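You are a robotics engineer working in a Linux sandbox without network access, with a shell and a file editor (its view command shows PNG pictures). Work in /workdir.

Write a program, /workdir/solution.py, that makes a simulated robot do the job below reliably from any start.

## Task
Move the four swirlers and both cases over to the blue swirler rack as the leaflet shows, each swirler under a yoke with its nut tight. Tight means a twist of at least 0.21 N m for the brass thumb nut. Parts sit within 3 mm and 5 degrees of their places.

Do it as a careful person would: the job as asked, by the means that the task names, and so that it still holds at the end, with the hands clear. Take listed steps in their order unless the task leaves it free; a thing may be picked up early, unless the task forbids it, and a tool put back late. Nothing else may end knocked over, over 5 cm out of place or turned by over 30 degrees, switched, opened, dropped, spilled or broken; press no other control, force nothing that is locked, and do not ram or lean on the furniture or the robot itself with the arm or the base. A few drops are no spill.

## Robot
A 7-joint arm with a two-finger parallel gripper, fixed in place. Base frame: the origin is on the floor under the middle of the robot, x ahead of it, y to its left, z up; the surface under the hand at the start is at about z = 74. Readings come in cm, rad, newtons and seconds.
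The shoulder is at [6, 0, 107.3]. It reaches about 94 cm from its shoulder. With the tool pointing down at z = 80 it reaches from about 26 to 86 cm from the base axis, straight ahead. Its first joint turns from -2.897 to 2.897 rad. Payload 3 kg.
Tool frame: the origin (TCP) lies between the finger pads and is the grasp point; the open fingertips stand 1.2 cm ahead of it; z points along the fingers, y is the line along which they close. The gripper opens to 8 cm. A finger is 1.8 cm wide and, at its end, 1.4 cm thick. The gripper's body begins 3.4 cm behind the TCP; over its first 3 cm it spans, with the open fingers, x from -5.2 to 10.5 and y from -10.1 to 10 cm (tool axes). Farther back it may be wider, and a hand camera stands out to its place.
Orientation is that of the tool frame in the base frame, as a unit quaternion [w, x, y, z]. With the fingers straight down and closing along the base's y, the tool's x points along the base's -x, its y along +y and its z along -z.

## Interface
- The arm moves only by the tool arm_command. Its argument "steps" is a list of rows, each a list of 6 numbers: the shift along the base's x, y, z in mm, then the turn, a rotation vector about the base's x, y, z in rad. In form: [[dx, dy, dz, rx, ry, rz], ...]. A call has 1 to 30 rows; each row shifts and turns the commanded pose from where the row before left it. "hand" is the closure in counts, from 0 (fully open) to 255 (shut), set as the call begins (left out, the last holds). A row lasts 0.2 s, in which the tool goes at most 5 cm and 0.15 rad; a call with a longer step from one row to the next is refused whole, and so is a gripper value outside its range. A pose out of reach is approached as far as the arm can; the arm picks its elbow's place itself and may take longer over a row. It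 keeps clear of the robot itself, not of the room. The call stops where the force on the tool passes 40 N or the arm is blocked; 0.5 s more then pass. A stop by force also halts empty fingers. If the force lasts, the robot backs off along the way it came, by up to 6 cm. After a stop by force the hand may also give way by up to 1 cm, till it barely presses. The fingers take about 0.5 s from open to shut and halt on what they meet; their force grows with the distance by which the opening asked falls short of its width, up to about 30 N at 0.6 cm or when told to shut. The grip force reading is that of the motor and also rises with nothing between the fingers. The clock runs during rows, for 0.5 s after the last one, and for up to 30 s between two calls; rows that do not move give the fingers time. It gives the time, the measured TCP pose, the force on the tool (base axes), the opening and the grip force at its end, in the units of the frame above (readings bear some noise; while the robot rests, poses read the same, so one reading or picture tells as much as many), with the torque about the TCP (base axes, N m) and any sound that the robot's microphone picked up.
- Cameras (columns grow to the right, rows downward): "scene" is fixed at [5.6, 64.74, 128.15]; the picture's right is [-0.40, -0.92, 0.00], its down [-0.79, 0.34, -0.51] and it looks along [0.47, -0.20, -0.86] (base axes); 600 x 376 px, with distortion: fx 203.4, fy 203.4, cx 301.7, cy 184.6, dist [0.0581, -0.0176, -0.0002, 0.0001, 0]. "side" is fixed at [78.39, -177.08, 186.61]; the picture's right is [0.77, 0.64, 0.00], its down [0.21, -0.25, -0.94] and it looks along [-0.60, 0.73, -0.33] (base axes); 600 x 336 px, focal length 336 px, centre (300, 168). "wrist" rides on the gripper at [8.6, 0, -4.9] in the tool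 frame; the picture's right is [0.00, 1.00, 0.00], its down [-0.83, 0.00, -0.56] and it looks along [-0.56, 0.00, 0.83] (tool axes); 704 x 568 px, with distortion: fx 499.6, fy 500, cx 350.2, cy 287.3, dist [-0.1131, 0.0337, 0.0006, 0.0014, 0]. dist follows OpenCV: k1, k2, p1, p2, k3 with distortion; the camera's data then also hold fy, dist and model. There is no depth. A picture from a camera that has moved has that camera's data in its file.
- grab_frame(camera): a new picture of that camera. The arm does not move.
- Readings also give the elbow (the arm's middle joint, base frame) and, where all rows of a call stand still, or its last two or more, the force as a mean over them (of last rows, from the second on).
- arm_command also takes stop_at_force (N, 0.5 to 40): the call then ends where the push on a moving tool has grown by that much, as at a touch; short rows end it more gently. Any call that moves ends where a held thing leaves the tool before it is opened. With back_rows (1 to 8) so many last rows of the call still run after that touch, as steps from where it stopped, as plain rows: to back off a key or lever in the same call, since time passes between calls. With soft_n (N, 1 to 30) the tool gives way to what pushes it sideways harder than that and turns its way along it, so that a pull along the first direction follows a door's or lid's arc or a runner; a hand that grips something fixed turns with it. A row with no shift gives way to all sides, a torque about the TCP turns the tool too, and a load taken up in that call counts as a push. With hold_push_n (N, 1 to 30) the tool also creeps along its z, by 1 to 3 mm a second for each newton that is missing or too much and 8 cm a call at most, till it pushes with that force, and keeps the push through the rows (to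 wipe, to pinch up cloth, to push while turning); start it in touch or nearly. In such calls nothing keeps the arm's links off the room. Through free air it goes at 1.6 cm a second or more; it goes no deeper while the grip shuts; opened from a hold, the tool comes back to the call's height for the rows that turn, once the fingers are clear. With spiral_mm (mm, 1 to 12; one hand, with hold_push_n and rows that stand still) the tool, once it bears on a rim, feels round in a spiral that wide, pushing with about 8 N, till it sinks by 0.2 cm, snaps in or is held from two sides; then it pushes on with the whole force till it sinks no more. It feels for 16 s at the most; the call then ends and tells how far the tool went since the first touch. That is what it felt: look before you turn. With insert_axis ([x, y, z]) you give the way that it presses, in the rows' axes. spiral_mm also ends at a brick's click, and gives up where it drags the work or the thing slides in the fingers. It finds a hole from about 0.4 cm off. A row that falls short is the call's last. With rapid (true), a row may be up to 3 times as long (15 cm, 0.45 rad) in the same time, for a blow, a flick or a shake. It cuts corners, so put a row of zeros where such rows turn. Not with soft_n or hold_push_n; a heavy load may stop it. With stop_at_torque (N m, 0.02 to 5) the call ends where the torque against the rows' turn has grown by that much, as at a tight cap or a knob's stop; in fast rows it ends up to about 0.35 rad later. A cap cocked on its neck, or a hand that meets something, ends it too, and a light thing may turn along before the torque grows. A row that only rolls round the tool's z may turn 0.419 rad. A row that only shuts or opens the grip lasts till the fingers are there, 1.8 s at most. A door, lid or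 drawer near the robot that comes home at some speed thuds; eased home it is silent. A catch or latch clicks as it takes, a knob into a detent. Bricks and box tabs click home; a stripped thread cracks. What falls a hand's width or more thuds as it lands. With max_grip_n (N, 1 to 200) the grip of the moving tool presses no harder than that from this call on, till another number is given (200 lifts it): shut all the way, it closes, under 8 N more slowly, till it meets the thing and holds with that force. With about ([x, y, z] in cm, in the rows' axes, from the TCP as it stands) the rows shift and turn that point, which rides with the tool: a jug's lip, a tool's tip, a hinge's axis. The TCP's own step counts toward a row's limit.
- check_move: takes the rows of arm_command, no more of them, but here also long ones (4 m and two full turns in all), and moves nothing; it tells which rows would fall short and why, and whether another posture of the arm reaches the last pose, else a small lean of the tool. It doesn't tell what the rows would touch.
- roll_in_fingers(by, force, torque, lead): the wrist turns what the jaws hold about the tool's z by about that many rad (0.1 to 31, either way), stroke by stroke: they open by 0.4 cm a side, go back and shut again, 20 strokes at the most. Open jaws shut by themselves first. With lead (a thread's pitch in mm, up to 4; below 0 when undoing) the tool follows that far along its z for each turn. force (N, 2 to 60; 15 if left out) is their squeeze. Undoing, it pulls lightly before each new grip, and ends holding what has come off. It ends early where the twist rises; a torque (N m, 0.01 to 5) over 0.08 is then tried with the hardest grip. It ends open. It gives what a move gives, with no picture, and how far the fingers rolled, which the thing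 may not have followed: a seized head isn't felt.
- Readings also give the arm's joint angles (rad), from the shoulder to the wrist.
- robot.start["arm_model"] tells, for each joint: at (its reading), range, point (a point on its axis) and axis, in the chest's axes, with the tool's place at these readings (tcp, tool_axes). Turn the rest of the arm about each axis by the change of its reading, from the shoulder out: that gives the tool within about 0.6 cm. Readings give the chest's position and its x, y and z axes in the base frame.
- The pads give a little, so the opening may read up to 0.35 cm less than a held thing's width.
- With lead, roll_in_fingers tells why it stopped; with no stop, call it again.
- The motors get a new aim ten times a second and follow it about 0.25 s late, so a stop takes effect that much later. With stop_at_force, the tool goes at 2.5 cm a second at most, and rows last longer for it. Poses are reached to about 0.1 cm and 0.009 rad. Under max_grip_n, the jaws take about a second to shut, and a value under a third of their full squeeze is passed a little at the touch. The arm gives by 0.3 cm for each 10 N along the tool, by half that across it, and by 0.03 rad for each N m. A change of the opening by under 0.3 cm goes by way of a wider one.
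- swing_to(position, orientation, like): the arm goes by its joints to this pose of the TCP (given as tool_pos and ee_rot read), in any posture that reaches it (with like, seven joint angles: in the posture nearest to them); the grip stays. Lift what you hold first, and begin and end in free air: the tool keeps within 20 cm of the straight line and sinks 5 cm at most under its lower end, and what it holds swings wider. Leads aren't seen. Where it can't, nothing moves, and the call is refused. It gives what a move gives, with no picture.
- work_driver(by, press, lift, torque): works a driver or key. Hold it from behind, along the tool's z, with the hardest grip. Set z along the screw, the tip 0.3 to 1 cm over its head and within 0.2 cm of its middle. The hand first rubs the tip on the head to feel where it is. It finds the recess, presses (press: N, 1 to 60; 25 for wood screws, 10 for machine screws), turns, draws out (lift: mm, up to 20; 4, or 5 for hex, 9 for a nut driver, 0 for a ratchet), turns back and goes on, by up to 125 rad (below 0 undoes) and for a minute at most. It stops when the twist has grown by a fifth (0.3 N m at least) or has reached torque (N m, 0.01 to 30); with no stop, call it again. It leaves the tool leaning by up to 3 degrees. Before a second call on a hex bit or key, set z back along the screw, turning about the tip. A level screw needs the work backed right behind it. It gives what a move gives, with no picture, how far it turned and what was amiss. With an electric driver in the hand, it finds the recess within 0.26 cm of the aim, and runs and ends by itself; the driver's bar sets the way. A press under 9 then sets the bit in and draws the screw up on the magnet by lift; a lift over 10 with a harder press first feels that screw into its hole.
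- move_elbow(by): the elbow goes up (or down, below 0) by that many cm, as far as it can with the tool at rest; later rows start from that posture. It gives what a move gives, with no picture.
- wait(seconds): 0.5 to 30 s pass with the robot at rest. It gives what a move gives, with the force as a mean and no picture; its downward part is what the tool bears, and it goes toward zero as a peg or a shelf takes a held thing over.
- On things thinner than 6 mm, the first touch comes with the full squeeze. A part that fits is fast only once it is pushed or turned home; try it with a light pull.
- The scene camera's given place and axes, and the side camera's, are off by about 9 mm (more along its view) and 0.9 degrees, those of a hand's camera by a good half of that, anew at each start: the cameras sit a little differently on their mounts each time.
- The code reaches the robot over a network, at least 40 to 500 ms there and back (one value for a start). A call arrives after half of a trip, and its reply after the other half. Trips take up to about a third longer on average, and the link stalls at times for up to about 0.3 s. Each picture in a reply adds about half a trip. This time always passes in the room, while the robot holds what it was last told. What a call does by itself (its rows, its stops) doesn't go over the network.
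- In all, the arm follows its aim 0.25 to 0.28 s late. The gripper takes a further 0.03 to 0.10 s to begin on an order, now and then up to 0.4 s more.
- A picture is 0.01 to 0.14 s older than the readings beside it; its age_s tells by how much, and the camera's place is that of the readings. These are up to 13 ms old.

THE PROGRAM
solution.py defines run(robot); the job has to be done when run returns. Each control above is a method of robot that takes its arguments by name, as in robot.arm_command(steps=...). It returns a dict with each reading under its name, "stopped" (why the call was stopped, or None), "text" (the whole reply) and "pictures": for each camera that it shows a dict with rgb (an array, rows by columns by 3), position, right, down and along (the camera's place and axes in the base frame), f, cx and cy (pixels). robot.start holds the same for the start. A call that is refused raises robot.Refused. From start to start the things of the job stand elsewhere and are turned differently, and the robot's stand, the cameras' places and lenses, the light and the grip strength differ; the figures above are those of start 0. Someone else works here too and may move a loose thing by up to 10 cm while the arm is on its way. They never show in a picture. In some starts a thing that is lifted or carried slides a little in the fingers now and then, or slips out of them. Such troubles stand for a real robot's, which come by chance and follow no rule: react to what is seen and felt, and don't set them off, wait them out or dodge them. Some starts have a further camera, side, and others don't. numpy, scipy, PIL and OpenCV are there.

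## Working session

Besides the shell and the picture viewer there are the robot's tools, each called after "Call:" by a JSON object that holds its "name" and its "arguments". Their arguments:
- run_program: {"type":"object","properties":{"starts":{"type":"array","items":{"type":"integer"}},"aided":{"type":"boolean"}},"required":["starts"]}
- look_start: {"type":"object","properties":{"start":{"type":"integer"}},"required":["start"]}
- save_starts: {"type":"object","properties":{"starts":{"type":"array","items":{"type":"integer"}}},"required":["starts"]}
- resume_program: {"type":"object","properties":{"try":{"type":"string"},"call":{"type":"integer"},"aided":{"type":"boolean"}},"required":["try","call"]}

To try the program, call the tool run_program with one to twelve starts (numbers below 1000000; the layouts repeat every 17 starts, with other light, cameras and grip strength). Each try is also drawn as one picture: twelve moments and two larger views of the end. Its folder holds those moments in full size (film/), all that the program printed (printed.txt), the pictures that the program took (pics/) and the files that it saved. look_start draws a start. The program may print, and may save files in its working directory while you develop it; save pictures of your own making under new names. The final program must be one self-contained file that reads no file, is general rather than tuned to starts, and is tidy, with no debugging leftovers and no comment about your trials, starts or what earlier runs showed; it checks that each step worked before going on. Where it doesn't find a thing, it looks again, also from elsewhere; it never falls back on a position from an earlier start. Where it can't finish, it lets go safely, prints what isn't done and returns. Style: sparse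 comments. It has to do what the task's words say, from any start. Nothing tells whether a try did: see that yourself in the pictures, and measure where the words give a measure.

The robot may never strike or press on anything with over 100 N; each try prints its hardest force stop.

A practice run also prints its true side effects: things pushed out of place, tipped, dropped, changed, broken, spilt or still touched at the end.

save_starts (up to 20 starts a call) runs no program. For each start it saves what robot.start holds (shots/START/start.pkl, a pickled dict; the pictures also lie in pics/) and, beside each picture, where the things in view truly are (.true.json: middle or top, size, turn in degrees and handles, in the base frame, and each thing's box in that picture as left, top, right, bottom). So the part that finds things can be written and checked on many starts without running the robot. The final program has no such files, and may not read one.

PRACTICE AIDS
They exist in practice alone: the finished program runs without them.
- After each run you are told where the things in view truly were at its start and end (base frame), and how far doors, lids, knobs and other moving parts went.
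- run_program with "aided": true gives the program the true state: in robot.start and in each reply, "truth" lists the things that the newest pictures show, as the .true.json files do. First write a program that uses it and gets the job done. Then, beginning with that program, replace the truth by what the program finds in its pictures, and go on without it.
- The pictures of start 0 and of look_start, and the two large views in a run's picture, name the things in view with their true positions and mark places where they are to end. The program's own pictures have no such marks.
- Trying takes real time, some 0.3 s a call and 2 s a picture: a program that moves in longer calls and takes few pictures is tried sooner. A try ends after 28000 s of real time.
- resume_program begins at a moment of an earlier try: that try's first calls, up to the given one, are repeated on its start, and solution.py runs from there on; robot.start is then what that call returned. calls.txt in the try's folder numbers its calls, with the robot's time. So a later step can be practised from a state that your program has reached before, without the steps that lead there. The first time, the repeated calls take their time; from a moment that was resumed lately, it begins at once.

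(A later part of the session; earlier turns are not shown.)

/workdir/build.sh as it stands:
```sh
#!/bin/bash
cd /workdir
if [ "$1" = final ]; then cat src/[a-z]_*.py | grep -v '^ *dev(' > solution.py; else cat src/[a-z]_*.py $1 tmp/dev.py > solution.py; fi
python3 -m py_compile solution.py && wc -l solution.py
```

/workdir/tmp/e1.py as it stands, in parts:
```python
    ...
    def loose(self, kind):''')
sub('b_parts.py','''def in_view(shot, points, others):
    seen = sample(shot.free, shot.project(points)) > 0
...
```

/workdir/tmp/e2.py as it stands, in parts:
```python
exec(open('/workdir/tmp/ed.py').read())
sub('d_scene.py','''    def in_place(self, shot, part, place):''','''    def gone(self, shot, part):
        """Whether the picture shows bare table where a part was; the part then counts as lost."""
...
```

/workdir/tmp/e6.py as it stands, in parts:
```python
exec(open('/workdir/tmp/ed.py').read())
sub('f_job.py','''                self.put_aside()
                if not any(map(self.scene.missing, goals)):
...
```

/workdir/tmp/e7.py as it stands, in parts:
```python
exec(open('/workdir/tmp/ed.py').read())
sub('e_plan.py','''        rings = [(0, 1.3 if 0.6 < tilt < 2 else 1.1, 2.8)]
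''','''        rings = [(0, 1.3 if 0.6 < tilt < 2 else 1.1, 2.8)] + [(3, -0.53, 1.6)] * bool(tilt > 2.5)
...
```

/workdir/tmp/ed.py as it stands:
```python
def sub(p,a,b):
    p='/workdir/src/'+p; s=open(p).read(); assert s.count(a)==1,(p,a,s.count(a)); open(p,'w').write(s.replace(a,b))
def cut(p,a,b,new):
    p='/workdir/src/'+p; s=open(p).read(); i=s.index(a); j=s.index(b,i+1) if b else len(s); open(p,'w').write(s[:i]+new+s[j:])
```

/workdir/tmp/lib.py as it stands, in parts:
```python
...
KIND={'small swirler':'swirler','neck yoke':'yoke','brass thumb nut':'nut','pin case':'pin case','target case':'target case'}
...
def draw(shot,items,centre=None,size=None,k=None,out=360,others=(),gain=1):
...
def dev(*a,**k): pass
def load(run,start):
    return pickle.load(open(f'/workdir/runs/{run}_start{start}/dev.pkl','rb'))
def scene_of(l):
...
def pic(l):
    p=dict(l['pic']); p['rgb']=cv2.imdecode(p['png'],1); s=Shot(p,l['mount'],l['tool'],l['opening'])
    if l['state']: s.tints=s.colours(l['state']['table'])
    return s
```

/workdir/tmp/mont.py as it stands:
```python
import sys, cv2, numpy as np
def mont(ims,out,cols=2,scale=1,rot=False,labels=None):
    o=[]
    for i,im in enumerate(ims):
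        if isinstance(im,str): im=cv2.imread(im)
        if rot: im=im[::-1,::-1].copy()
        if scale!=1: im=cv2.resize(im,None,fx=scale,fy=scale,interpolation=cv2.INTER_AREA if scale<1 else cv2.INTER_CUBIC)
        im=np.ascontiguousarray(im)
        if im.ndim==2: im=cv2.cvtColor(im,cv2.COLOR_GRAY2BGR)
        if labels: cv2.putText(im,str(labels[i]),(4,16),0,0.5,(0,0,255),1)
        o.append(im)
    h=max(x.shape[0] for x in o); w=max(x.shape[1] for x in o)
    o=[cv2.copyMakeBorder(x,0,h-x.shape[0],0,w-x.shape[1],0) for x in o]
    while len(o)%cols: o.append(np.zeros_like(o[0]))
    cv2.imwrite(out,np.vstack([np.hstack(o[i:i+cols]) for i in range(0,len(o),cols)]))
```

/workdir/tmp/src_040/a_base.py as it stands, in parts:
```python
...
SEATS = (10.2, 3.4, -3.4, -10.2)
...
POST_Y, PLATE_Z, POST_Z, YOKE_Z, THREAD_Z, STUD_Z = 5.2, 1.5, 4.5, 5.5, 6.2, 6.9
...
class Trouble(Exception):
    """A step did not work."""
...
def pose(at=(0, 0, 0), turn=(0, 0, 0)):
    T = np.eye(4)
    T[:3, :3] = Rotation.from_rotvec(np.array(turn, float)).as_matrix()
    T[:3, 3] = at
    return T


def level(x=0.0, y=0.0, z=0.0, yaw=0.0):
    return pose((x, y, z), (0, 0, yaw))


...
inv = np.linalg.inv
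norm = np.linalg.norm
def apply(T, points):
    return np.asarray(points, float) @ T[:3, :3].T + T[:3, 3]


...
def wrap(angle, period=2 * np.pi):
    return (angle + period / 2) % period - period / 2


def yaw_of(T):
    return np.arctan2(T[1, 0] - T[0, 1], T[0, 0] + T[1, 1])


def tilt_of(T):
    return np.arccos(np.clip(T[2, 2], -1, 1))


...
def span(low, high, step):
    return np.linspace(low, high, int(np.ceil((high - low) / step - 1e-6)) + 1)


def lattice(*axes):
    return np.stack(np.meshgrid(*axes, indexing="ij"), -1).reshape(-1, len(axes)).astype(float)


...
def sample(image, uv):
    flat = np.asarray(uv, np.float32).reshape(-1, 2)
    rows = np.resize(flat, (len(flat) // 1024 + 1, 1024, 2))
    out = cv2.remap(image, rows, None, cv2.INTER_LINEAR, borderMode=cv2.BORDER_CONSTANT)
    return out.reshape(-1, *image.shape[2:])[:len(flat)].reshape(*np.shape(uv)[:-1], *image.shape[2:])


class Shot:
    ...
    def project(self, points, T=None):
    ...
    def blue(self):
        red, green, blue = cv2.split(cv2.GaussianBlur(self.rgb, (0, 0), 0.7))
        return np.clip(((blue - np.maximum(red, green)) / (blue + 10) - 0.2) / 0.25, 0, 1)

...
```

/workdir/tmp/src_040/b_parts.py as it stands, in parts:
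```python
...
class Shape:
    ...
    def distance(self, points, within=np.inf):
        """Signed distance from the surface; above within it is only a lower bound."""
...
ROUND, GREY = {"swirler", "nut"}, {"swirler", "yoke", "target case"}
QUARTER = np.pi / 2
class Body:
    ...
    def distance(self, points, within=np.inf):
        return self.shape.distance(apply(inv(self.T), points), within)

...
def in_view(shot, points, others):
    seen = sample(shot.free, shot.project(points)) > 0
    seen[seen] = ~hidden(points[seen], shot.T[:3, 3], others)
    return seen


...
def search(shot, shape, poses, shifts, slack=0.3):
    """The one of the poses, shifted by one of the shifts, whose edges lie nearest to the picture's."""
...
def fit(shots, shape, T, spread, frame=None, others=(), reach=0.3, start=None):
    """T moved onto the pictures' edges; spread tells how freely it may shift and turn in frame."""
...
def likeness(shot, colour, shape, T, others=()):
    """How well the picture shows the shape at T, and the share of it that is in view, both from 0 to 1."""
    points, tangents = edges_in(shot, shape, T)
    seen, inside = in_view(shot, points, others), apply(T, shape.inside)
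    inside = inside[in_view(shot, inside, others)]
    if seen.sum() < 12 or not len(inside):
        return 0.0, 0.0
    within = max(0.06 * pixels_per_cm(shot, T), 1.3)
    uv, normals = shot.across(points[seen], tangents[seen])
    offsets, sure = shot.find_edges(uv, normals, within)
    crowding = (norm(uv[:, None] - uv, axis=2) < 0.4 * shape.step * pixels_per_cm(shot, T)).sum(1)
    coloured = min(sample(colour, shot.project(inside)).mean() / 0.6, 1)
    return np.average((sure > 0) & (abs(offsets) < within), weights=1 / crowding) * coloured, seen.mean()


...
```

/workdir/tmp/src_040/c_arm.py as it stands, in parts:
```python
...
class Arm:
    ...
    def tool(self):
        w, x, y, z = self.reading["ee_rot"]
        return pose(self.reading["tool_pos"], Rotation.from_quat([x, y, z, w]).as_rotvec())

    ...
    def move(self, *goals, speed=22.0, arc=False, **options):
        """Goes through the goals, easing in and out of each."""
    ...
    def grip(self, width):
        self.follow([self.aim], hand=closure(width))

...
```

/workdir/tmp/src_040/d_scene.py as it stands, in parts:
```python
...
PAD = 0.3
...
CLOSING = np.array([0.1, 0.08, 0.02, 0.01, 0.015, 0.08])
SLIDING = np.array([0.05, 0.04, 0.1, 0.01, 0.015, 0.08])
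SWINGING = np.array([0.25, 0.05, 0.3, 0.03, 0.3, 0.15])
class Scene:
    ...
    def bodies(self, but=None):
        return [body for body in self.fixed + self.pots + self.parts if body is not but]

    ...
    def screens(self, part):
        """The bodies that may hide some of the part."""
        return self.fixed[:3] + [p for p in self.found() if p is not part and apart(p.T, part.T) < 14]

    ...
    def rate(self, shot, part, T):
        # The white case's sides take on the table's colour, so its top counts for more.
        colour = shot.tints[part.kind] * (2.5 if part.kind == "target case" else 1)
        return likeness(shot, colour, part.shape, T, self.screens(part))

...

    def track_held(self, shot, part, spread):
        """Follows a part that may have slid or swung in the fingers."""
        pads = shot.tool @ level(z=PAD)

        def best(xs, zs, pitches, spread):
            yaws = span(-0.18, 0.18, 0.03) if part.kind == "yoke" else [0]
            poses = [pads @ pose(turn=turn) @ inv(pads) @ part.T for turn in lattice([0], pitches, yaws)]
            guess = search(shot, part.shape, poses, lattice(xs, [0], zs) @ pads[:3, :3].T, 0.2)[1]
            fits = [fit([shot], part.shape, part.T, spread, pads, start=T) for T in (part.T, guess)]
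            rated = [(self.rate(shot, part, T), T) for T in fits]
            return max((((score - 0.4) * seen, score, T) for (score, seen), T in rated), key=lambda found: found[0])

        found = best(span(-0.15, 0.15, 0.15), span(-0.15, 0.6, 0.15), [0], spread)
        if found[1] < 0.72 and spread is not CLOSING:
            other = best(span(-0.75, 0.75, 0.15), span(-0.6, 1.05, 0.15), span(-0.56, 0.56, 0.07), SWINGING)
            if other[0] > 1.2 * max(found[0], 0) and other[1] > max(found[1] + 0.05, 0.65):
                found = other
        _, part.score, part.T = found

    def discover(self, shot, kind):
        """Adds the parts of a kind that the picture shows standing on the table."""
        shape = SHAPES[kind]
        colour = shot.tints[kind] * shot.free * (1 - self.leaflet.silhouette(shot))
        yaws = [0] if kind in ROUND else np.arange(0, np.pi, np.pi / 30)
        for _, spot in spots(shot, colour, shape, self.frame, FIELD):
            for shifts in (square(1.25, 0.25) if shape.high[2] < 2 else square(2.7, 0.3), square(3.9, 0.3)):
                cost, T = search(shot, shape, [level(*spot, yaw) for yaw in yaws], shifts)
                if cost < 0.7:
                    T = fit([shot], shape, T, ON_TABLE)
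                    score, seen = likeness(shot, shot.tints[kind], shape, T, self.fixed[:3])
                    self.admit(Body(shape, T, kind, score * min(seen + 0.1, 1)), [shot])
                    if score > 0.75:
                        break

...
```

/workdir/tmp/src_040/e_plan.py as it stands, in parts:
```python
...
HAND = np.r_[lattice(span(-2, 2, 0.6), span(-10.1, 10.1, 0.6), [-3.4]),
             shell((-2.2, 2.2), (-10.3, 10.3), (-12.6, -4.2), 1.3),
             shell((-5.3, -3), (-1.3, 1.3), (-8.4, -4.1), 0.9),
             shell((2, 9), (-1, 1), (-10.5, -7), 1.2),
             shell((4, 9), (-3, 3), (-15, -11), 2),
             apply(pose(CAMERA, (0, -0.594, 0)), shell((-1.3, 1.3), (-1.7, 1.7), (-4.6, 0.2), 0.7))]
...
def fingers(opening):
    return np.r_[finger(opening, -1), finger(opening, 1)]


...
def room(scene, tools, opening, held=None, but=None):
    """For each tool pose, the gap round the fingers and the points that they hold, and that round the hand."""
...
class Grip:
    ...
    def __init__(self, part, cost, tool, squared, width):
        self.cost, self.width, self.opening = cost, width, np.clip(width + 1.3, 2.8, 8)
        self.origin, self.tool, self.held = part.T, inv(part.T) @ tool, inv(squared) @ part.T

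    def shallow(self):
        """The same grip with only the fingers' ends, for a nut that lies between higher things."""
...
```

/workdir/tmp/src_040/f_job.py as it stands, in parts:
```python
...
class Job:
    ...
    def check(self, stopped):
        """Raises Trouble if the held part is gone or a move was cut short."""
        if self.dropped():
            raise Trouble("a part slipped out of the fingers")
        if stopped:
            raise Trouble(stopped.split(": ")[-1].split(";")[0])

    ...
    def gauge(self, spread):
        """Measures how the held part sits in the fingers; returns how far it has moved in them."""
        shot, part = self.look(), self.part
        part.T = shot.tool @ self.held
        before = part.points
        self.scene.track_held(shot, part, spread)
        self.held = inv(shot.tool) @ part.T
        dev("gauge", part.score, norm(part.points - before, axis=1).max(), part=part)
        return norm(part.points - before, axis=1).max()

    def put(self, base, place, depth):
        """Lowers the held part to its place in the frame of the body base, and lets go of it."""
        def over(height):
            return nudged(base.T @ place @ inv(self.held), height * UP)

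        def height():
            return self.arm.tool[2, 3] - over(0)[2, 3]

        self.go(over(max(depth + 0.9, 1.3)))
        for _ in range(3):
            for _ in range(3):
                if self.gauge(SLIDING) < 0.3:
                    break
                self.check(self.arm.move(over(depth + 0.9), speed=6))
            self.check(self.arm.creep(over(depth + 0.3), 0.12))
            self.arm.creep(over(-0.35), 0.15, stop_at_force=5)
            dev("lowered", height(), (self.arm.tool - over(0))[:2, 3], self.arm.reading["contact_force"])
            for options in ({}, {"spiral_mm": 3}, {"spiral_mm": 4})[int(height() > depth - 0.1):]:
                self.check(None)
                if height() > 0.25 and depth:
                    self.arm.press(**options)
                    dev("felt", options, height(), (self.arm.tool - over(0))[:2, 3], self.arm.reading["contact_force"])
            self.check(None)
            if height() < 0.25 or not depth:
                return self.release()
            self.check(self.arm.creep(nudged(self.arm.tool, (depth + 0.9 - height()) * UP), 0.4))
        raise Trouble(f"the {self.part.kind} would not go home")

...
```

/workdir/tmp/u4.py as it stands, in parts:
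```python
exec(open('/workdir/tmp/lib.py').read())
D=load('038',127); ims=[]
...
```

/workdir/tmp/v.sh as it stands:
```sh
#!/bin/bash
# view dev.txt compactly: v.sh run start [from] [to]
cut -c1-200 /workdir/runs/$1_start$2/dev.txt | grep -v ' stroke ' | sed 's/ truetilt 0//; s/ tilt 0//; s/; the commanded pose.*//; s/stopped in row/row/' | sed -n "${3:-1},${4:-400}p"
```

```bash
cd /workdir && tmp/v.sh 041 502 1 3000 | grep -B7 -A3 'missed the yoke' | cut -c1-150; cat > tmp/u5.py <<'E'
import glob,re
n=0
for f in sorted(glob.glob('/workdir/runs/0[1-4]*/dev.txt')):
    L=open(f).read().splitlines()
    for i,l in enumerate(L):
        m=re.search(r'plan [\d.]+ \[([^\]]*)\] ([\d.]+) \| ([a-z ]+) \[.*tilt (\d+)',l)
        if not m: continue
        n+=1
        v=[float(x) for x in m[1].split()]
        if abs(v[4])>0.04 and int(m[4])<3:
            g=[]
            for k in L[i+1:i+12]:
                if ' plan ' in k: break
                if ' closed ' in k: g.append('op'+k.split()[4]+'/'+k.split()[5][:2])
                if ' gauge ' in k:
                    t=re.search(r'truetilt (\w+)',k); g.append(k.split()[2]+':'+'/'.join(k.split()[4:6])+' t'+re.search(r' tilt (\d+)',k)[1]+(' T'+t[1] if t else ''))
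                if ' lowered ' in k: g.append('low'+k.split()[4])
            if g: print(f[14:-8].replace('_start',':'),m[3],v[4],v[5],m[2],*g)
print(n)
E
python3 tmp/u5.py | cut -c1-150 | tail -50
```

```text
270s c173 p45 lowered 0.03 [0.09 0.00] [-0.50 -1.10 1.50]
275s c179 p46 confirm 0.87 0.10 | yoke [-3.33 0.07 5.00] err [0.07 -0.02 -0.01] dyaw -0.1
275s c180 p46 plan 1.86 [42.28 0.95 75.69 2.02 0.00 0.60] 3.80 | yoke [7.39 -13.71 0.50]
282s c183 p47 spot 1.00 0.83 0.06 | yoke [7.42 -13.68 0.50] err [0.05 -0.05 -0.01] dyaw 0.2
286s c186 p48 spot 1.00 0.87 0.05 | yoke [7.42 -13.71 0.50] err [0.02 -0.07 -0.01] dyaw 0.3
289s c187 p48 NOTE row 8: the force on the tool passed its limit at 40 N (the readings are from after the stop)
289s c187 p48 closed 5.13 0.00 [-0.20 -0.60 0.50]
291s c189 p48 TROUBLE the fingers missed the yoke
303s c198 p51 locate 3 0.86 | yoke [7.39 -13.69 0.50] err [0.00 -0.02 -0.01] dyaw 0.2
303s c199 p51 plan 1.90 [42.30 0.95 75.69 2.02 -0.00 0.60] 3.80 | yoke [7.39 -13.69 0.50]
311s c202 p52 spot 1.00 0.86 0.04 | yoke [7.43 -13.68 0.50] err [0.04 -0.04 -0.01] dyaw 0.2
029:207 yoke -0.07 -0.2 3.80 op3.67/44 p50:0.86/0.28 t2 T0 p51:0.91/0.42 t1 T2 p52:0.84/0.07 t0 T1 low0.01
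029:207 nut 0.14 -0.2 2.80 op2.67/43 p81:0.00/0.37 t6 T0 p82:0.92/0.39 t3 T4 p83:0.95/0.19 t2 T2 low0.06
029:215 nut 0.07 -0.1 2.80 op2.67/28 p84:0.92/0.15 t3 T1 p85:0.94/0.07 t1 T2 low0.03
029:219 nut 0.14 -0.4 2.80 op2.68/25 p101:0.96/0.39 t3 T2 p102:0.95/0.03 t0 T0 low0.12
030:101 yoke -0.07 0.2 3.80 op3.67/39 p49:0.82/0.11 t3 T0 p50:0.87/0.14 t1 T3 low0.07
030:103 yoke -0.07 0.1 3.80 op3.65/28 p44:0.86/0.17 t3 T0
030:103 yoke -0.07 -0.0 3.80 op3.72/29 p50:0.82/0.29 t3 T0 p51:0.85/0.34 t1 T2 p52:0.81/0.11 t1 T2 low2.94
030:105 yoke -0.07 -0.2 3.80 op3.71/28 p49:0.75/0.21 t3 T0 p50:0.83/0.12 t1 T2 low-0.01
030:105 nut 0.14 -0.2 2.80 op2.69/28 p80:0.00/0.19 t8 T3 p81:0.92/0.34 t3 T5 p82:0.94/0.15 t2 T3 low0.14
030:106 yoke -0.07 0.1 3.80 op3.67/25 p55:0.81/0.25 t3 T0 p56:0.80/0.12 t1 T3 low0.04
030:106 yoke -0.07 0.2 3.80 op3.70/25 p60:0.80/0.19 t2 T0 p61:0.88/0.28 t1 T2 low0.00
030:107 yoke -0.07 0.2 3.80 op3.66/26 p49:0.81/0.08 t3 T0 p50:0.81/0.19 t1 T1 low0.09
030:107 nut -0.14 0.1 2.80 op2.71/26 p72:0.89/0.15 t7 T5 p73:0.87/0.13 t1 T2 low0.52
030:108 yoke 0.07 -0.0 3.80 op3.72/25 p52:0.79/0.22 t3 T0 p53:0.83/0.21 t1 T2 low-0.01
030:109 nut -0.14 0.4 2.80 op2.67/31 p78:0.92/0.16 t6 T4 p79:0.90/0.10 t2 T3 low0.02
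030:110 swirler 0.15 -0.5 2.60 op2.52/30 p29:0.82/0.34 t9 T8 p30:0.82/0.22 t1 T2 low0.95
030:215 nut 0.07 -0.1 2.80 op2.72/29 p84:0.92/0.17 t2 T0 p85:0.93/0.12 t1 T2 low0.04
030:75 nut -0.14 0.4 2.80 op2.69/41 p83:0.88/0.21 t5 T4 p84:0.87/0.08 t0 T2 low-0.04
031:102 nut 0.07 -0.5 2.80 op2.72/27 p93:0.96/0.20 t2 T1 p94:0.92/0.03 t0 T0 low0.09
034:112 nut -0.14 0.4 2.80 op2.67/29 p115:0.90/0.13 t7 T7
034:112 nut -0.14 0.4 2.80 op2.68/28 p123:0.87/0.17 t7 T5 p124:0.85/0.11 t0 T1 low0.59
034:118 yoke -0.07 0.2 3.80 op3.71/43 p54:0.81/0.13 t3 T0 p55:0.84/0.13 t1 T3 low0.12
035:403 yoke -0.07 -0.0 3.80 op3.72/33 p57:0.75/0.14 t3 p58:0.83/0.43 t0 p59:0.84/0.07 t1 low0.04
035:404 nut 0.07 -0.5 2.80 op2.70/26 p73:0.94/0.30 t1 p74:0.95/0.17 t3 low0.05
035:407 yoke -0.07 0.2 3.80 op3.71/23 p88:0.85/0.13 t2 p89:0.83/0.14 t1 low0.08
035:408 nut 0.07 -0.5 2.80 op2.72/34 p75:0.95/0.12 t5 p76:0.94/0.07 t0 low0.06
035:409 yoke -0.07 0.1 3.80 op3.67/33 p44:0.77/0.18 t2 p45:0.78/0.12 t1 low0.05
035:411 yoke -0.07 -0.2 3.80 op3.71/20 p50:0.38/0.25 t2 p51:0.82/0.13 t1 low0.77
035:411 nut 0.14 -0.2 2.80 op2.73/21 p80:0.00/0.06 t8 p81:0.96/0.21 t2 low0.12
035:412 yoke -0.07 0.1 3.80 op3.64/32 p44:0.84/0.22 t3 p45:0.86/0.13 t1 low0.06
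035:412 yoke -0.07 0.2 3.80 op3.71/32 p49:0.82/0.12 t3 p50:0.83/0.08 t1 low0.03
035:413 yoke -0.07 0.2 3.80 op3.67/28 p50:0.86/0.15 t3 p51:0.85/0.11 t1 low1.85
035:413 nut -0.14 0.1 2.80 op2.71/27 p79:0.93/0.14 t8 p80:0.92/0.11 t0 low0.05
035:414 yoke 0.07 -0.0 3.80 op3.71/29 p56:0.76/0.32 t3 p57:0.80/0.20 t0 low0.06
036:415 nut -0.14 0.4 2.80 op2.71/27 p78:0.92/0.17 t6 p79:0.88/0.08 t0 low0.52
036:415 pin case 0.07 -0.1 7 op6.98/27 p89:0.70/0.22 t2 p90:0.82/0.18 t2 low0.07
036:416 swirler 0.15 -0.5 2.60 op2.52/35 p43:0.80/0.30 t8 p44:0.93/0.24 t1 low0.02
036:417 target case 0.14 -0.0 4.40 op4.46/32 p83:0.05/0.37 t8 p84:0.68/0.28 t3 low0.65
036:418 nut -0.07 0.3 2.80 op2.67/44 p75:0.97/0.12 t3 p76:0.90/0.12 t0 low0.63
036:419 nut 0.07 -0.1 2.80 op2.69/39 p82:0.90/0.26 t1 p83:0.97/0.05 t1 low0.05
036:421 nut 0.07 -0.5 2.80 op2.72/23 p77:0.90/0.23 t1 p78:0.93/0.11 t1 low0.06
036:423 nut -0.07 -0.1 2.80 op2.72/34 p66:0.65/0.22 t3 p67:0.94/0.06 t0 low0.02
036:423 nut 0.14 -0.4 2.80 op2.67/34 p72:1.00/0.25 t5 p73:0.93/0.07 t1 low0.07
036:424 yoke -0.07 0.2 3.80 op3.68/39 p49:0.81/0.14 t3 p50:0.82/0.10 t1 low0.05
036:429 yoke -0.07 0.1 3.80 op3.67/37 p44:0.79/0.21 t3 p45:0.79/0.10 t1 low0.09
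036:429 yoke -0.07 0.2 3.80 op3.68/37 p49:0.80/0.12 t3 p50:0.80/0.21 t1 low0.69
037:124 swirler 0.16 -0.79 2.60 op2.53/42 p34:0.94/0.38 t8 T7 p35:0.94/0.12 t1 T2 low0.08
037:127 swirler 0.15 -0.5 2.60 op2.53/44 p33:0.83/0.30 t9 T9 p34:0.94/0.28 t1 T2 low0.05
041:502 target case 0.14 -0.0 4.40 op4.50/25 p92:0.88/0.56 t8 T0 p93:0.80/4.58 t35 T8 p94:0.70/1.05 t7 T28
1712
```

```bash
cd /workdir && export OMP_NUM_THREADS=1 OPENBLAS_NUM_THREADS=1 && cat > tmp/u6.py <<'E'
exec(open('/workdir/tmp/lib.py').read())
D=load('041',502)
for i in (186,206):
    n,k,o=D['calls'][i]; print(n,len(k.get('steps',())),k.get('steps',[0])[0],{a:b for a,b in k.items() if a!='steps'}); print(o['text'][:650].replace('\n',' | '))
l=D['pics'][48]; sc=scene_of(l); T=l['tool'].copy(); T[2,3]=75.69
print(sc.z,room(sc,[T],5.1),apply(T,fingers(5.1))[:,2].min()-sc.z,apply(T,HAND)[:,2].min()-sc.z)
for b in sc.bodies():
    d=b.distance(apply(T,HAND),5)
    if d.min()<2.5: print(b.kind,d.min(),HAND[d.argmin()])
E
python3 tmp/u6.py
```

```text
arm_command 8 [-0.03378, -0.02516, -1.75427, 0.0, 0.0, 0.0003] {'stop_at_force': 6}
t: 289.3 | tool_pos: [30.88, 34.35, 75.51] | ee_rot: [0.025, 0.951, -0.084, 0.296] | contact_force: [-0.2, -0.6, 0.5] | moment: [-0.02, -0.02, 0.0] | opening: 5.13 | gripper_force: 0.0 | joint angles: [0.698, 0.445, 0.319, 2.494, -1.658, 0.679, -0.417] | elbow: [20.02, 15.3, 132.47] | joints allow a turn about the tool's z of: [2.443, -3.142] | chest position: [-0.01, 0.01, 107.29] | chest axes: [[1.0, 0.0, 0.0], [0.0, 1.0, 0.0], [0.0, 0.0, 1.0]] | stops so far: 1, the hardest at 40 N | stopped in row 8: the force on the tool passed its limit at 40 N (the readings are from after the stop); the commanded pose is now the measured one
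arm_command 1 [0.0, 0.0, 0.0, 0.0, 0.0, 0.0] {'hand': 255}
t: 318.9 | tool_pos: [30.79, 34.25, 75.62] | ee_rot: [0.027, 0.952, -0.084, 0.294] | contact_force: [0.3, 0.2, -0.8] | mean force: [-0.19, 0.12, 0.14] | moment: [0.0, 0.02, -0.02] | opening: 3.71 | gripper_force: 25.0 | joint angles: [0.565, 0.463, 0.449, 2.501, -1.679, 0.733, -0.426] | elbow: [21.76, 14.18, 132.41] | joints allow a turn about the tool's z of: [2.443, -3.142] | chest position: [-0.01, 0.01, 107.29] | chest axes: [[1.0, 0.0, 0.0], [0.0, 1.0, 0.0], [0.0, 0.0, 1.0]] | stops so far: 1, the hardest at 40 N
73.9892480001767 (array([0.559]), array([0.902])) 0.19336166794306564 2.0670992366888328
None 1.3410203456878662 [ -2.  -10.1  -3.4]
yoke 1.7962700128555298 [ -1.1 -10.3  -5.4]
yoke 1.8591586351394653 [-4.533 -1.3   -4.1  ]
yoke 0.9017343521118164 [ 2.    -8.912 -3.4  ]
```

```bash
cd /workdir && export OMP_NUM_THREADS=1 OPENBLAS_NUM_THREADS=1 && cat > tmp/e.py <<'E'
exec(open('/workdir/tmp/ed.py').read())
cut('d_scene.py','    def track_held','    def discover(','''    def track_held(self, shot, part, spread, askew):
        """Follows a part that may have slid or swung in the fingers, or stayed as askew as it was taken."""
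        pads, play = shot.tool @ level(z=PAD), askew * np.array([0, 0.5, 0.3, 0.4, 0, 0])

        def best(xs, zs, rolls, pitches, spread):
            yaws = span(-0.18, 0.18, 0.03) if part.kind == "yoke" else [0]
            poses = [pads @ pose(turn=turn) @ inv(pads) @ part.T for turn in lattice(rolls, pitches, yaws)]
            guess = search(shot, part.shape, poses, lattice(xs, [0], zs) @ pads[:3, :3].T, 0.2)[1]
            fits = [fit([shot], part.shape, part.T, spread + play, pads, start=T) for T in (part.T, guess)]
            rated = [(self.rate(shot, part, T), T) for T in fits]
            return max((((score - 0.4) * seen, score, T) for (score, seen), T in rated), key=lambda found: found[0])

        found = best(span(-0.15, 0.15, 0.15), span(-0.15, 0.6, 0.15), span(-askew, askew, 0.07), [0], spread)
        if found[1] < 0.72 and spread is not CLOSING:
            other = best(span(-0.75, 0.75, 0.15), span(-0.6, 1.05, 0.15), [0], span(-0.56, 0.56, 0.07), SWINGING)
            if other[0] > 1.2 * max(found[0], 0) and other[1] > max(found[1] + 0.05, 0.65):
                found = other
        _, part.score, part.T = found

''')
sub('e_plan.py','''inv(part.T) @ tool, inv(squared) @ part.T
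''','''inv(part.T) @ tool, inv(squared) @ part.T
        self.askew = norm(tool[:3, 2] - squared[:3, 2])
''')
sub('f_job.py','track_held(shot, part, spread)','track_held(shot, part, spread, self.grip.askew)')
sub('f_job.py','''                if self.gauge(SLIDING) < 0.3:
                    break
                self.check(self.arm.move(over(depth + 0.9), speed=6))
''','''                moved = self.gauge(SLIDING)
                if room(self.scene, [over(0)], self.arm.opening, but=self.part)[1] < 0:
                    raise Trouble(f"the {self.part.kind} sits too askew in the fingers")
                if moved < 0.3:
                    break
                self.check(self.arm.move(over(depth + 0.9), speed=6, stop_at_force=8))
''')
E
python3 tmp/e.py; cat > tmp/u7.py <<'E'
exec(open('/workdir/tmp/lib.py').read())
import re
for run in sys.argv[1:]:
  for f in sorted(glob.glob(f'/workdir/runs/{run}*/dev.txt')):
    L=open(f).read().splitlines(); D=None
    for i,l in enumerate(L):
        m=re.search(r'plan [\d.]+ \[([^\]]*)\] ([\d.]+) \| ([a-z ]+) \[.*tilt (\d+)',l)
        if not m: continue
        v=[float(x) for x in m[1].split()]
        if not(abs(v[4])>0.04 and int(m[4])<3): continue
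        ps=[]
        for k in L[i+1:i+12]:
            if ' plan ' in k or 'lowered' in k: break
            if ' gauge ' in k: ps.append(int(k.split()[2][1:]))
        if len(ps)<2: continue
        D=D or pickle.load(open(f[:-3]+'pkl','rb')); out=f"{f[14:-8].replace('_start',':')} {m[3][:4]} {v[4]:5.2f}"
        for askew in (0,0.07*round(abs(v[4])/0.07)):
            held=D['pics'][ps[0]]['state']['held']; out+=' |'
            for p,spread in zip(ps[:2],(CLOSING,SLIDING)):
                e=D['pics'][p]; sc=scene_of(e); s=pic(e); part=sc.held; part.T=s.tool@held
                sc.track_held(s,part,spread,askew); held=inv(s.tool)@part.T
            tr=[t for t in e['truth'] or () if KIND.get(t['name'])==part.kind and 'centre' in t]
            out+=f' {part.score:.2f} t{np.degrees(tilt_of(part.T)):4.1f}'
            if tr:
                t=min(tr,key=lambda t:norm(t['centre']-part.middle)); er=s.tool[:3,:3].T@(part.middle-t['centre']); out+=' %5.2f %5.2f'%tuple(er[:2])
                out+=' y%4.1f'%(np.degrees(wrap(yaw_of(part.T)-np.radians(t['yaw']+90),np.pi))*(part.kind not in ROUND))
        print(out,'T',t.get('tilt') if tr else '')
E
(python3 tmp/u7.py 030 > tmp/a.txt &  python3 tmp/u7.py 041 034 031 029 036_start417 036_start415 > tmp/b.txt; wait); cat tmp/a.txt tmp/b.txt
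```

```text
030:101 yoke -0.07 | 0.86 t 1.1 -0.06  0.05 y 0.3 | 0.86 t 2.7 -0.05  0.05 y 0.2 T 3
030:103 yoke -0.07 | 0.86 t 0.7 -0.00 -0.03 y 0.5 | 0.86 t 1.2 -0.00 -0.03 y 0.8 T 2
030:105 yoke -0.07 | 0.82 t 0.5  0.01 -0.03 y 0.6 | 0.84 t 1.5 -0.00 -0.04 y 0.8 T 2
030:105 nut  0.14 | 0.93 t 3.1  0.15  0.03 y 0.0 | 0.91 t 4.3  0.09  0.01 y 0.0 T 5
030:106 yoke -0.07 | 0.81 t 0.8  0.07  0.02 y 0.7 | 0.82 t 2.1  0.06  0.01 y 0.7 T 3
030:106 yoke -0.07 | 0.86 t 1.0  0.04  0.06 y-0.5 | 0.84 t 1.7  0.04  0.06 y-0.5 T 2
030:107 yoke -0.07 | 0.81 t 0.7 -0.04  0.05 y 0.2 | 0.88 t 0.8 -0.04  0.05 y 0.1 T 1
030:107 nut -0.14 | 0.87 t 0.7 -0.10  0.04 y 0.0 | 0.86 t 1.9 -0.08  0.05 y 0.0 T 2
030:108 yoke  0.07 | 0.84 t 1.3  0.05  0.04 y-0.3 | 0.87 t 2.3  0.05  0.04 y-0.7 T 2
030:109 nut -0.14 | 0.91 t 1.6  0.06 -0.06 y 0.0 | 0.95 t 2.0  0.07 -0.06 y 0.0 T 3
030:110 swir  0.15 | 0.83 t 0.9 -0.14 -0.06 y 0.0 | 0.86 t 1.4 -0.14 -0.07 y 0.0 T 2
030:215 nut  0.07 | 0.93 t 1.0 -0.08  0.00 y 0.0 | 0.94 t 1.7 -0.08 -0.01 y 0.0 T 2
030:75 nut -0.14 | 0.87 t 0.2 -0.12 -0.10 y 0.0 | 0.94 t 0.8 -0.07 -0.10 y 0.0 T 2
041:502 targ  0.14 | 0.80 t34.7  1.30  0.18 y 3.4 | 0.81 t34.5  1.33 -0.08 y-0.4 T 8
034:112 nut -0.14 | 0.85 t 0.2 -0.06 -0.08 y 0.0 | 0.89 t 0.3 -0.03 -0.07 y 0.0 T 1
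034:118 yoke -0.07 | 0.82 t 0.8  0.06 -0.06 y 0.4 | 0.86 t 2.8  0.06 -0.06 y 0.2 T 3
031:102 nut  0.07 | 0.93 t 0.3 -0.03 -0.06 y 0.0 | 0.93 t 3.2 -0.02 -0.08 y 0.0 T 0
029:207 yoke -0.07 | 0.91 t 0.8 -0.19  0.04 y 1.0 | 0.90 t 0.6 -0.18  0.06 y 1.3 T 2
029:207 nut  0.14 | 0.92 t 2.7  0.04  0.05 y 0.0 | 0.90 t 3.4  0.02  0.05 y 0.0 T 4
029:215 nut  0.07 | 0.94 t 0.8 -0.14 -0.06 y 0.0 | 0.95 t 1.4 -0.12 -0.06 y 0.0 T 2
029:219 nut  0.14 | 0.96 t 0.1 -0.01 -0.04 y-0.0 | 0.93 t 0.1  0.01 -0.04 y-0.0 T 0
036:417 targ  0.14 | 0.77 t 0.7 | 0.87 t 7.6 T 
036:415 nut -0.14 | 0.88 t 0.2 | 0.91 t 1.0 T 
036:415 pin   0.07 | 0.87 t 1.6 | 0.89 t 2.2 T 
```

```bash
cd /workdir && export OMP_NUM_THREADS=1 OPENBLAS_NUM_THREADS=1 && cat > tmp/u8.py <<'E'
exec(open('/workdir/tmp/lib.py').read())
D=load('041',502); held=D['pics'][92]['state']['held']; ims=[]
for p,spread in ((92,CLOSING),(93,CLOSING),(93,SLIDING)):
    e=D['pics'][p]; sc=scene_of(e); s=pic(e); part=sc.held; part.T=s.tool@held
    sc.track_held(s,part,spread,0.14); h=inv(s.tool)@part.T
    ins=apply(part.T,part.shape.inside); ins=ins[in_view(s,ins,sc.screens(part))]
    print(p,sc.rate(s,part,part.T),'col',sample(s.tints[part.kind],s.project(ins)).mean(),'blue',sample(s.blue,s.project(ins)).mean(),'pad in part',apply(inv(h),(0,0,PAD)),np.degrees(tilt_of(part.T)))
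    if p==92: held=h
    ims.append(draw(s,[(part.shape,part.T)],centre=apply(s.tool,(3,0,1.5)),size=9,out=480,others=sc.screens(part),gain=.75))
cv2.imwrite('/workdir/tmp/o.png',np.hstack(ims))
E
python3 tmp/u8.py
```

```text
92 (np.float64(0.90625), np.float64(0.39263803680981596)) col 0.4275758 blue 0.0 pad in part [ 1.471 -0.005  3.194] 3.424426662748876
93 (np.float64(0.4813946958850412), np.float64(0.4171779141104294)) col 0.12879282 blue 0.0 pad in part [1.342 0.085 3.107] 6.7066763586121345
93 (np.float64(0.8098371488732584), np.float64(0.8466257668711656)) col 0.33966577 blue 0.041056614 pad in part [1.807 0.151 4.344] 34.527981115638006
```

View /workdir/tmp/o.png

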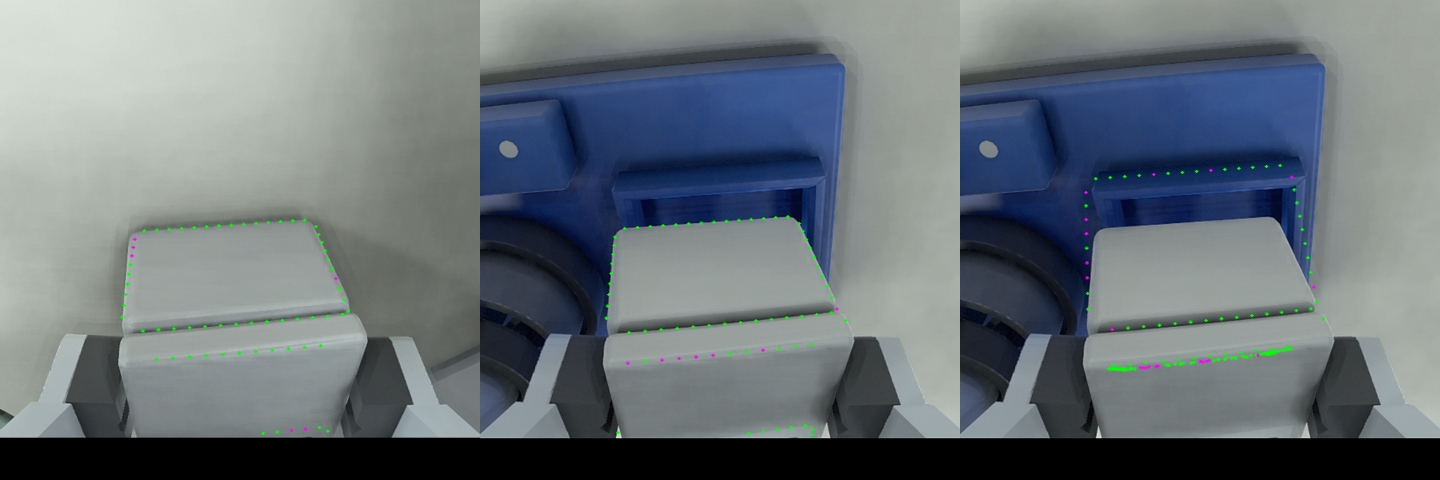

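```bash
cd /workdir && export OMP_NUM_THREADS=1 OPENBLAS_NUM_THREADS=1 && cat > tmp/e.py <<'E'
exec(open('/workdir/tmp/ed.py').read())
sub('d_scene.py','''askew * np.array([0, 0.5, 0.3, 0.4, 0, 0])
''','''askew * np.array([0, 0.5, 0.3, 0.4, 0, 0])
        # In the hand's shadow, all that tells the white case is that none of it is blue.
        colour = 1 - 20 * shot.blue if part.kind == "target case" else shot.tints[part.kind]
''')
sub('d_scene.py','''            rated = [(self.rate(shot, part, T), T) for T in fits]
''','''            rated = [(likeness(shot, colour, part.shape, T, self.screens(part)), T) for T in fits]
''')
sub('b_parts.py','''coloured = min(sample(colour, shot.project(inside)).mean() / 0.6, 1)''','''coloured = np.clip(sample(colour, shot.project(inside)).mean() / 0.6, 0, 1)''')
E
python3 tmp/e.py; cat > tmp/u9.py <<'E'
exec(open('/workdir/tmp/lib.py').read())
import re,collections
R=collections.defaultdict(list); H=collections.defaultdict(list)
for run in sys.argv[1:]:
  for f in sorted(glob.glob(f'/workdir/runs/{run}*/dev.txt')):
    L=open(f).read().splitlines(); D=pickle.load(open(f[:-3]+'pkl','rb')); ev={p:T for n,p,k,T in D['events'] if n=='gauge'}
    for i,l in enumerate(L):
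        m=re.search(r'plan [\d.]+ \[([^\]]*)\] ([\d.]+) \| ([a-z ]+) \[.*tilt (\d+)',l)
        if not m: continue
        v=[float(x) for x in m[1].split()]; ps=[]; tag=f[14:-8].replace('_start',':')
        for k in L[i+1:i+12]:
            if ' plan ' in k or 'lowered' in k: break
            if ' gauge ' in k: ps.append(int(k.split()[2][1:]))
        if len(ps)<2: continue
        askew=0.07*round(abs(v[4])/0.07)*(int(m[4])<3); kind=m[3]
        if kind=='target case' or askew:
            held=D['pics'][ps[0]]['state']['held']
            for p,spread in zip(ps[:2],(CLOSING,SLIDING)):
                e=D['pics'][p]; sc=scene_of(e); s=pic(e); part=sc.held; part.T=s.tool@held; b=part.points
                sc.track_held(s,part,spread,askew); held=inv(s.tool)@part.T
                if kind=='target case': R[spread is CLOSING].append((round(float(part.score),2),round(float(norm(part.points-b,axis=1).max()),2),tag,p))
        else:
            e=D['pics'][ps[1]]; sc=scene_of(e); part=sc.held; part.T=ev[ps[1]]; held=inv(e['tool'])@part.T
        P=inv(sc.rack.T)@part.T
        if abs(P[0,3])>19 or abs(P[1,3])>7: continue
        x=min(list(SEATS)+[17.2,-17.2],key=lambda x:abs(x-P[0,3])); yaw=yaw_of(P)
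        if kind not in ROUND: yaw=np.sign(yaw)*QUARTER
        place=level(x,POST_Y*(kind=='nut'),{'nut':THREAD_Z,'yoke':POST_Z}.get(kind,PLATE_Z),yaw)
        H[kind].append((round(float(room(sc,[sc.rack.T@place@inv(held)],e['opening'],but=part)[1][0]),2),tag,ps[1]))
for k,v in R.items(): print('closing' if k else 'sliding',len(v),'low',sorted(v)[:3],'moved',sorted(v,key=lambda x:-x[1])[:3])
for k,v in H.items(): print(k,len(v),sorted(v)[:4])
E
(python3 tmp/u9.py 030 035 > tmp/a.txt &  python3 tmp/u9.py 041 034 036 037 > tmp/b.txt; wait); cat tmp/a.txt tmp/b.txt
```

```text
closing 23 low [(0.84, 0.13, '030:108', 86), (0.86, 0.15, '035:414', 105), (0.88, 0.13, '030:104', 90)] moved [(0.9, 0.6, '035:405', 83), (0.91, 0.22, '035:406', 93), (0.93, 0.17, '035:404', 84)]
sliding 23 low [(0.77, 0.08, '030:105', 93), (0.77, 0.18, '035:408', 87), (0.83, 0.21, '035:414', 106)] moved [(0.92, 0.26, '035:405', 84), (0.9, 0.21, '030:108', 87), (0.83, 0.21, '035:414', 106)]
swirler 95 [(1.35, '035:403', 30), (1.51, '030:109', 30), (1.52, '030:105', 30), (1.55, '030:75', 30)]
yoke 92 [(0.97, '030:110', 56), (1.2, '030:104', 57), (1.21, '030:103', 60), (1.24, '035:409', 53)]
nut 92 [(1.16, '035:408', 76), (1.33, '035:404', 74), (1.46, '035:409', 76), (1.65, '030:103', 83)]
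pin case 23 [(0.69, '035:406', 89), (0.73, '030:104', 86), (0.73, '035:404', 80), (0.75, '030:110', 85)]
target case 23 [(0.65, '035:412', 79), (0.67, '030:101', 84), (0.71, '030:106', 96), (0.72, '030:105', 93)]
closing 28 low [(0.59, 0.19, '037:132', 100), (0.6, 0.1, '037:127', 101), (0.83, 0.14, '037:134', 109)] moved [(0.84, 0.57, '036:417', 83), (0.91, 0.36, '041:502', 92), (0.92, 0.32, '037:132', 78)]
sliding 28 low [(0.56, 0.13, '037:127', 102), (0.56, 0.14, '037:132', 101), (0.77, 0.1, '036:415', 85)] moved [(0.87, 0.42, '036:416', 105), (0.87, 0.38, '036:417', 84), (0.91, 0.31, '037:127', 80)]
swirler 88 [(1.33, '037:124', 35), (1.43, '036:420', 40), (1.57, '036:415', 30), (1.87, '036:429', 30)]
yoke 64 [(0.86, '036:416', 70), (0.92, '041:502', 55), (1.05, '036:417', 50), (1.2, '036:420', 63)]
nut 61 [(1.2, '034:112', 124), (1.39, '036:421', 78), (1.7, '036:423', 55), (1.81, '036:418', 76)]
pin case 18 [(0.69, '036:423', 79), (0.69, '036:427', 82), (0.72, '036:419', 89), (0.73, '036:416', 100)]
target case 20 [(-0.16, '041:502', 93), (-0.13, '036:417', 84), (0.55, '036:427', 87), (0.75, '036:416', 116)]
```

```bash
cd /workdir && ./build.sh final; grep -c 'dev\b' solution.py; awk 'length>120' solution.py; python3 -c "import solution"; cp solution.py tmp/final_042.py; cp -r src tmp/src_042
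```

```text
1864 solution.py
0
```

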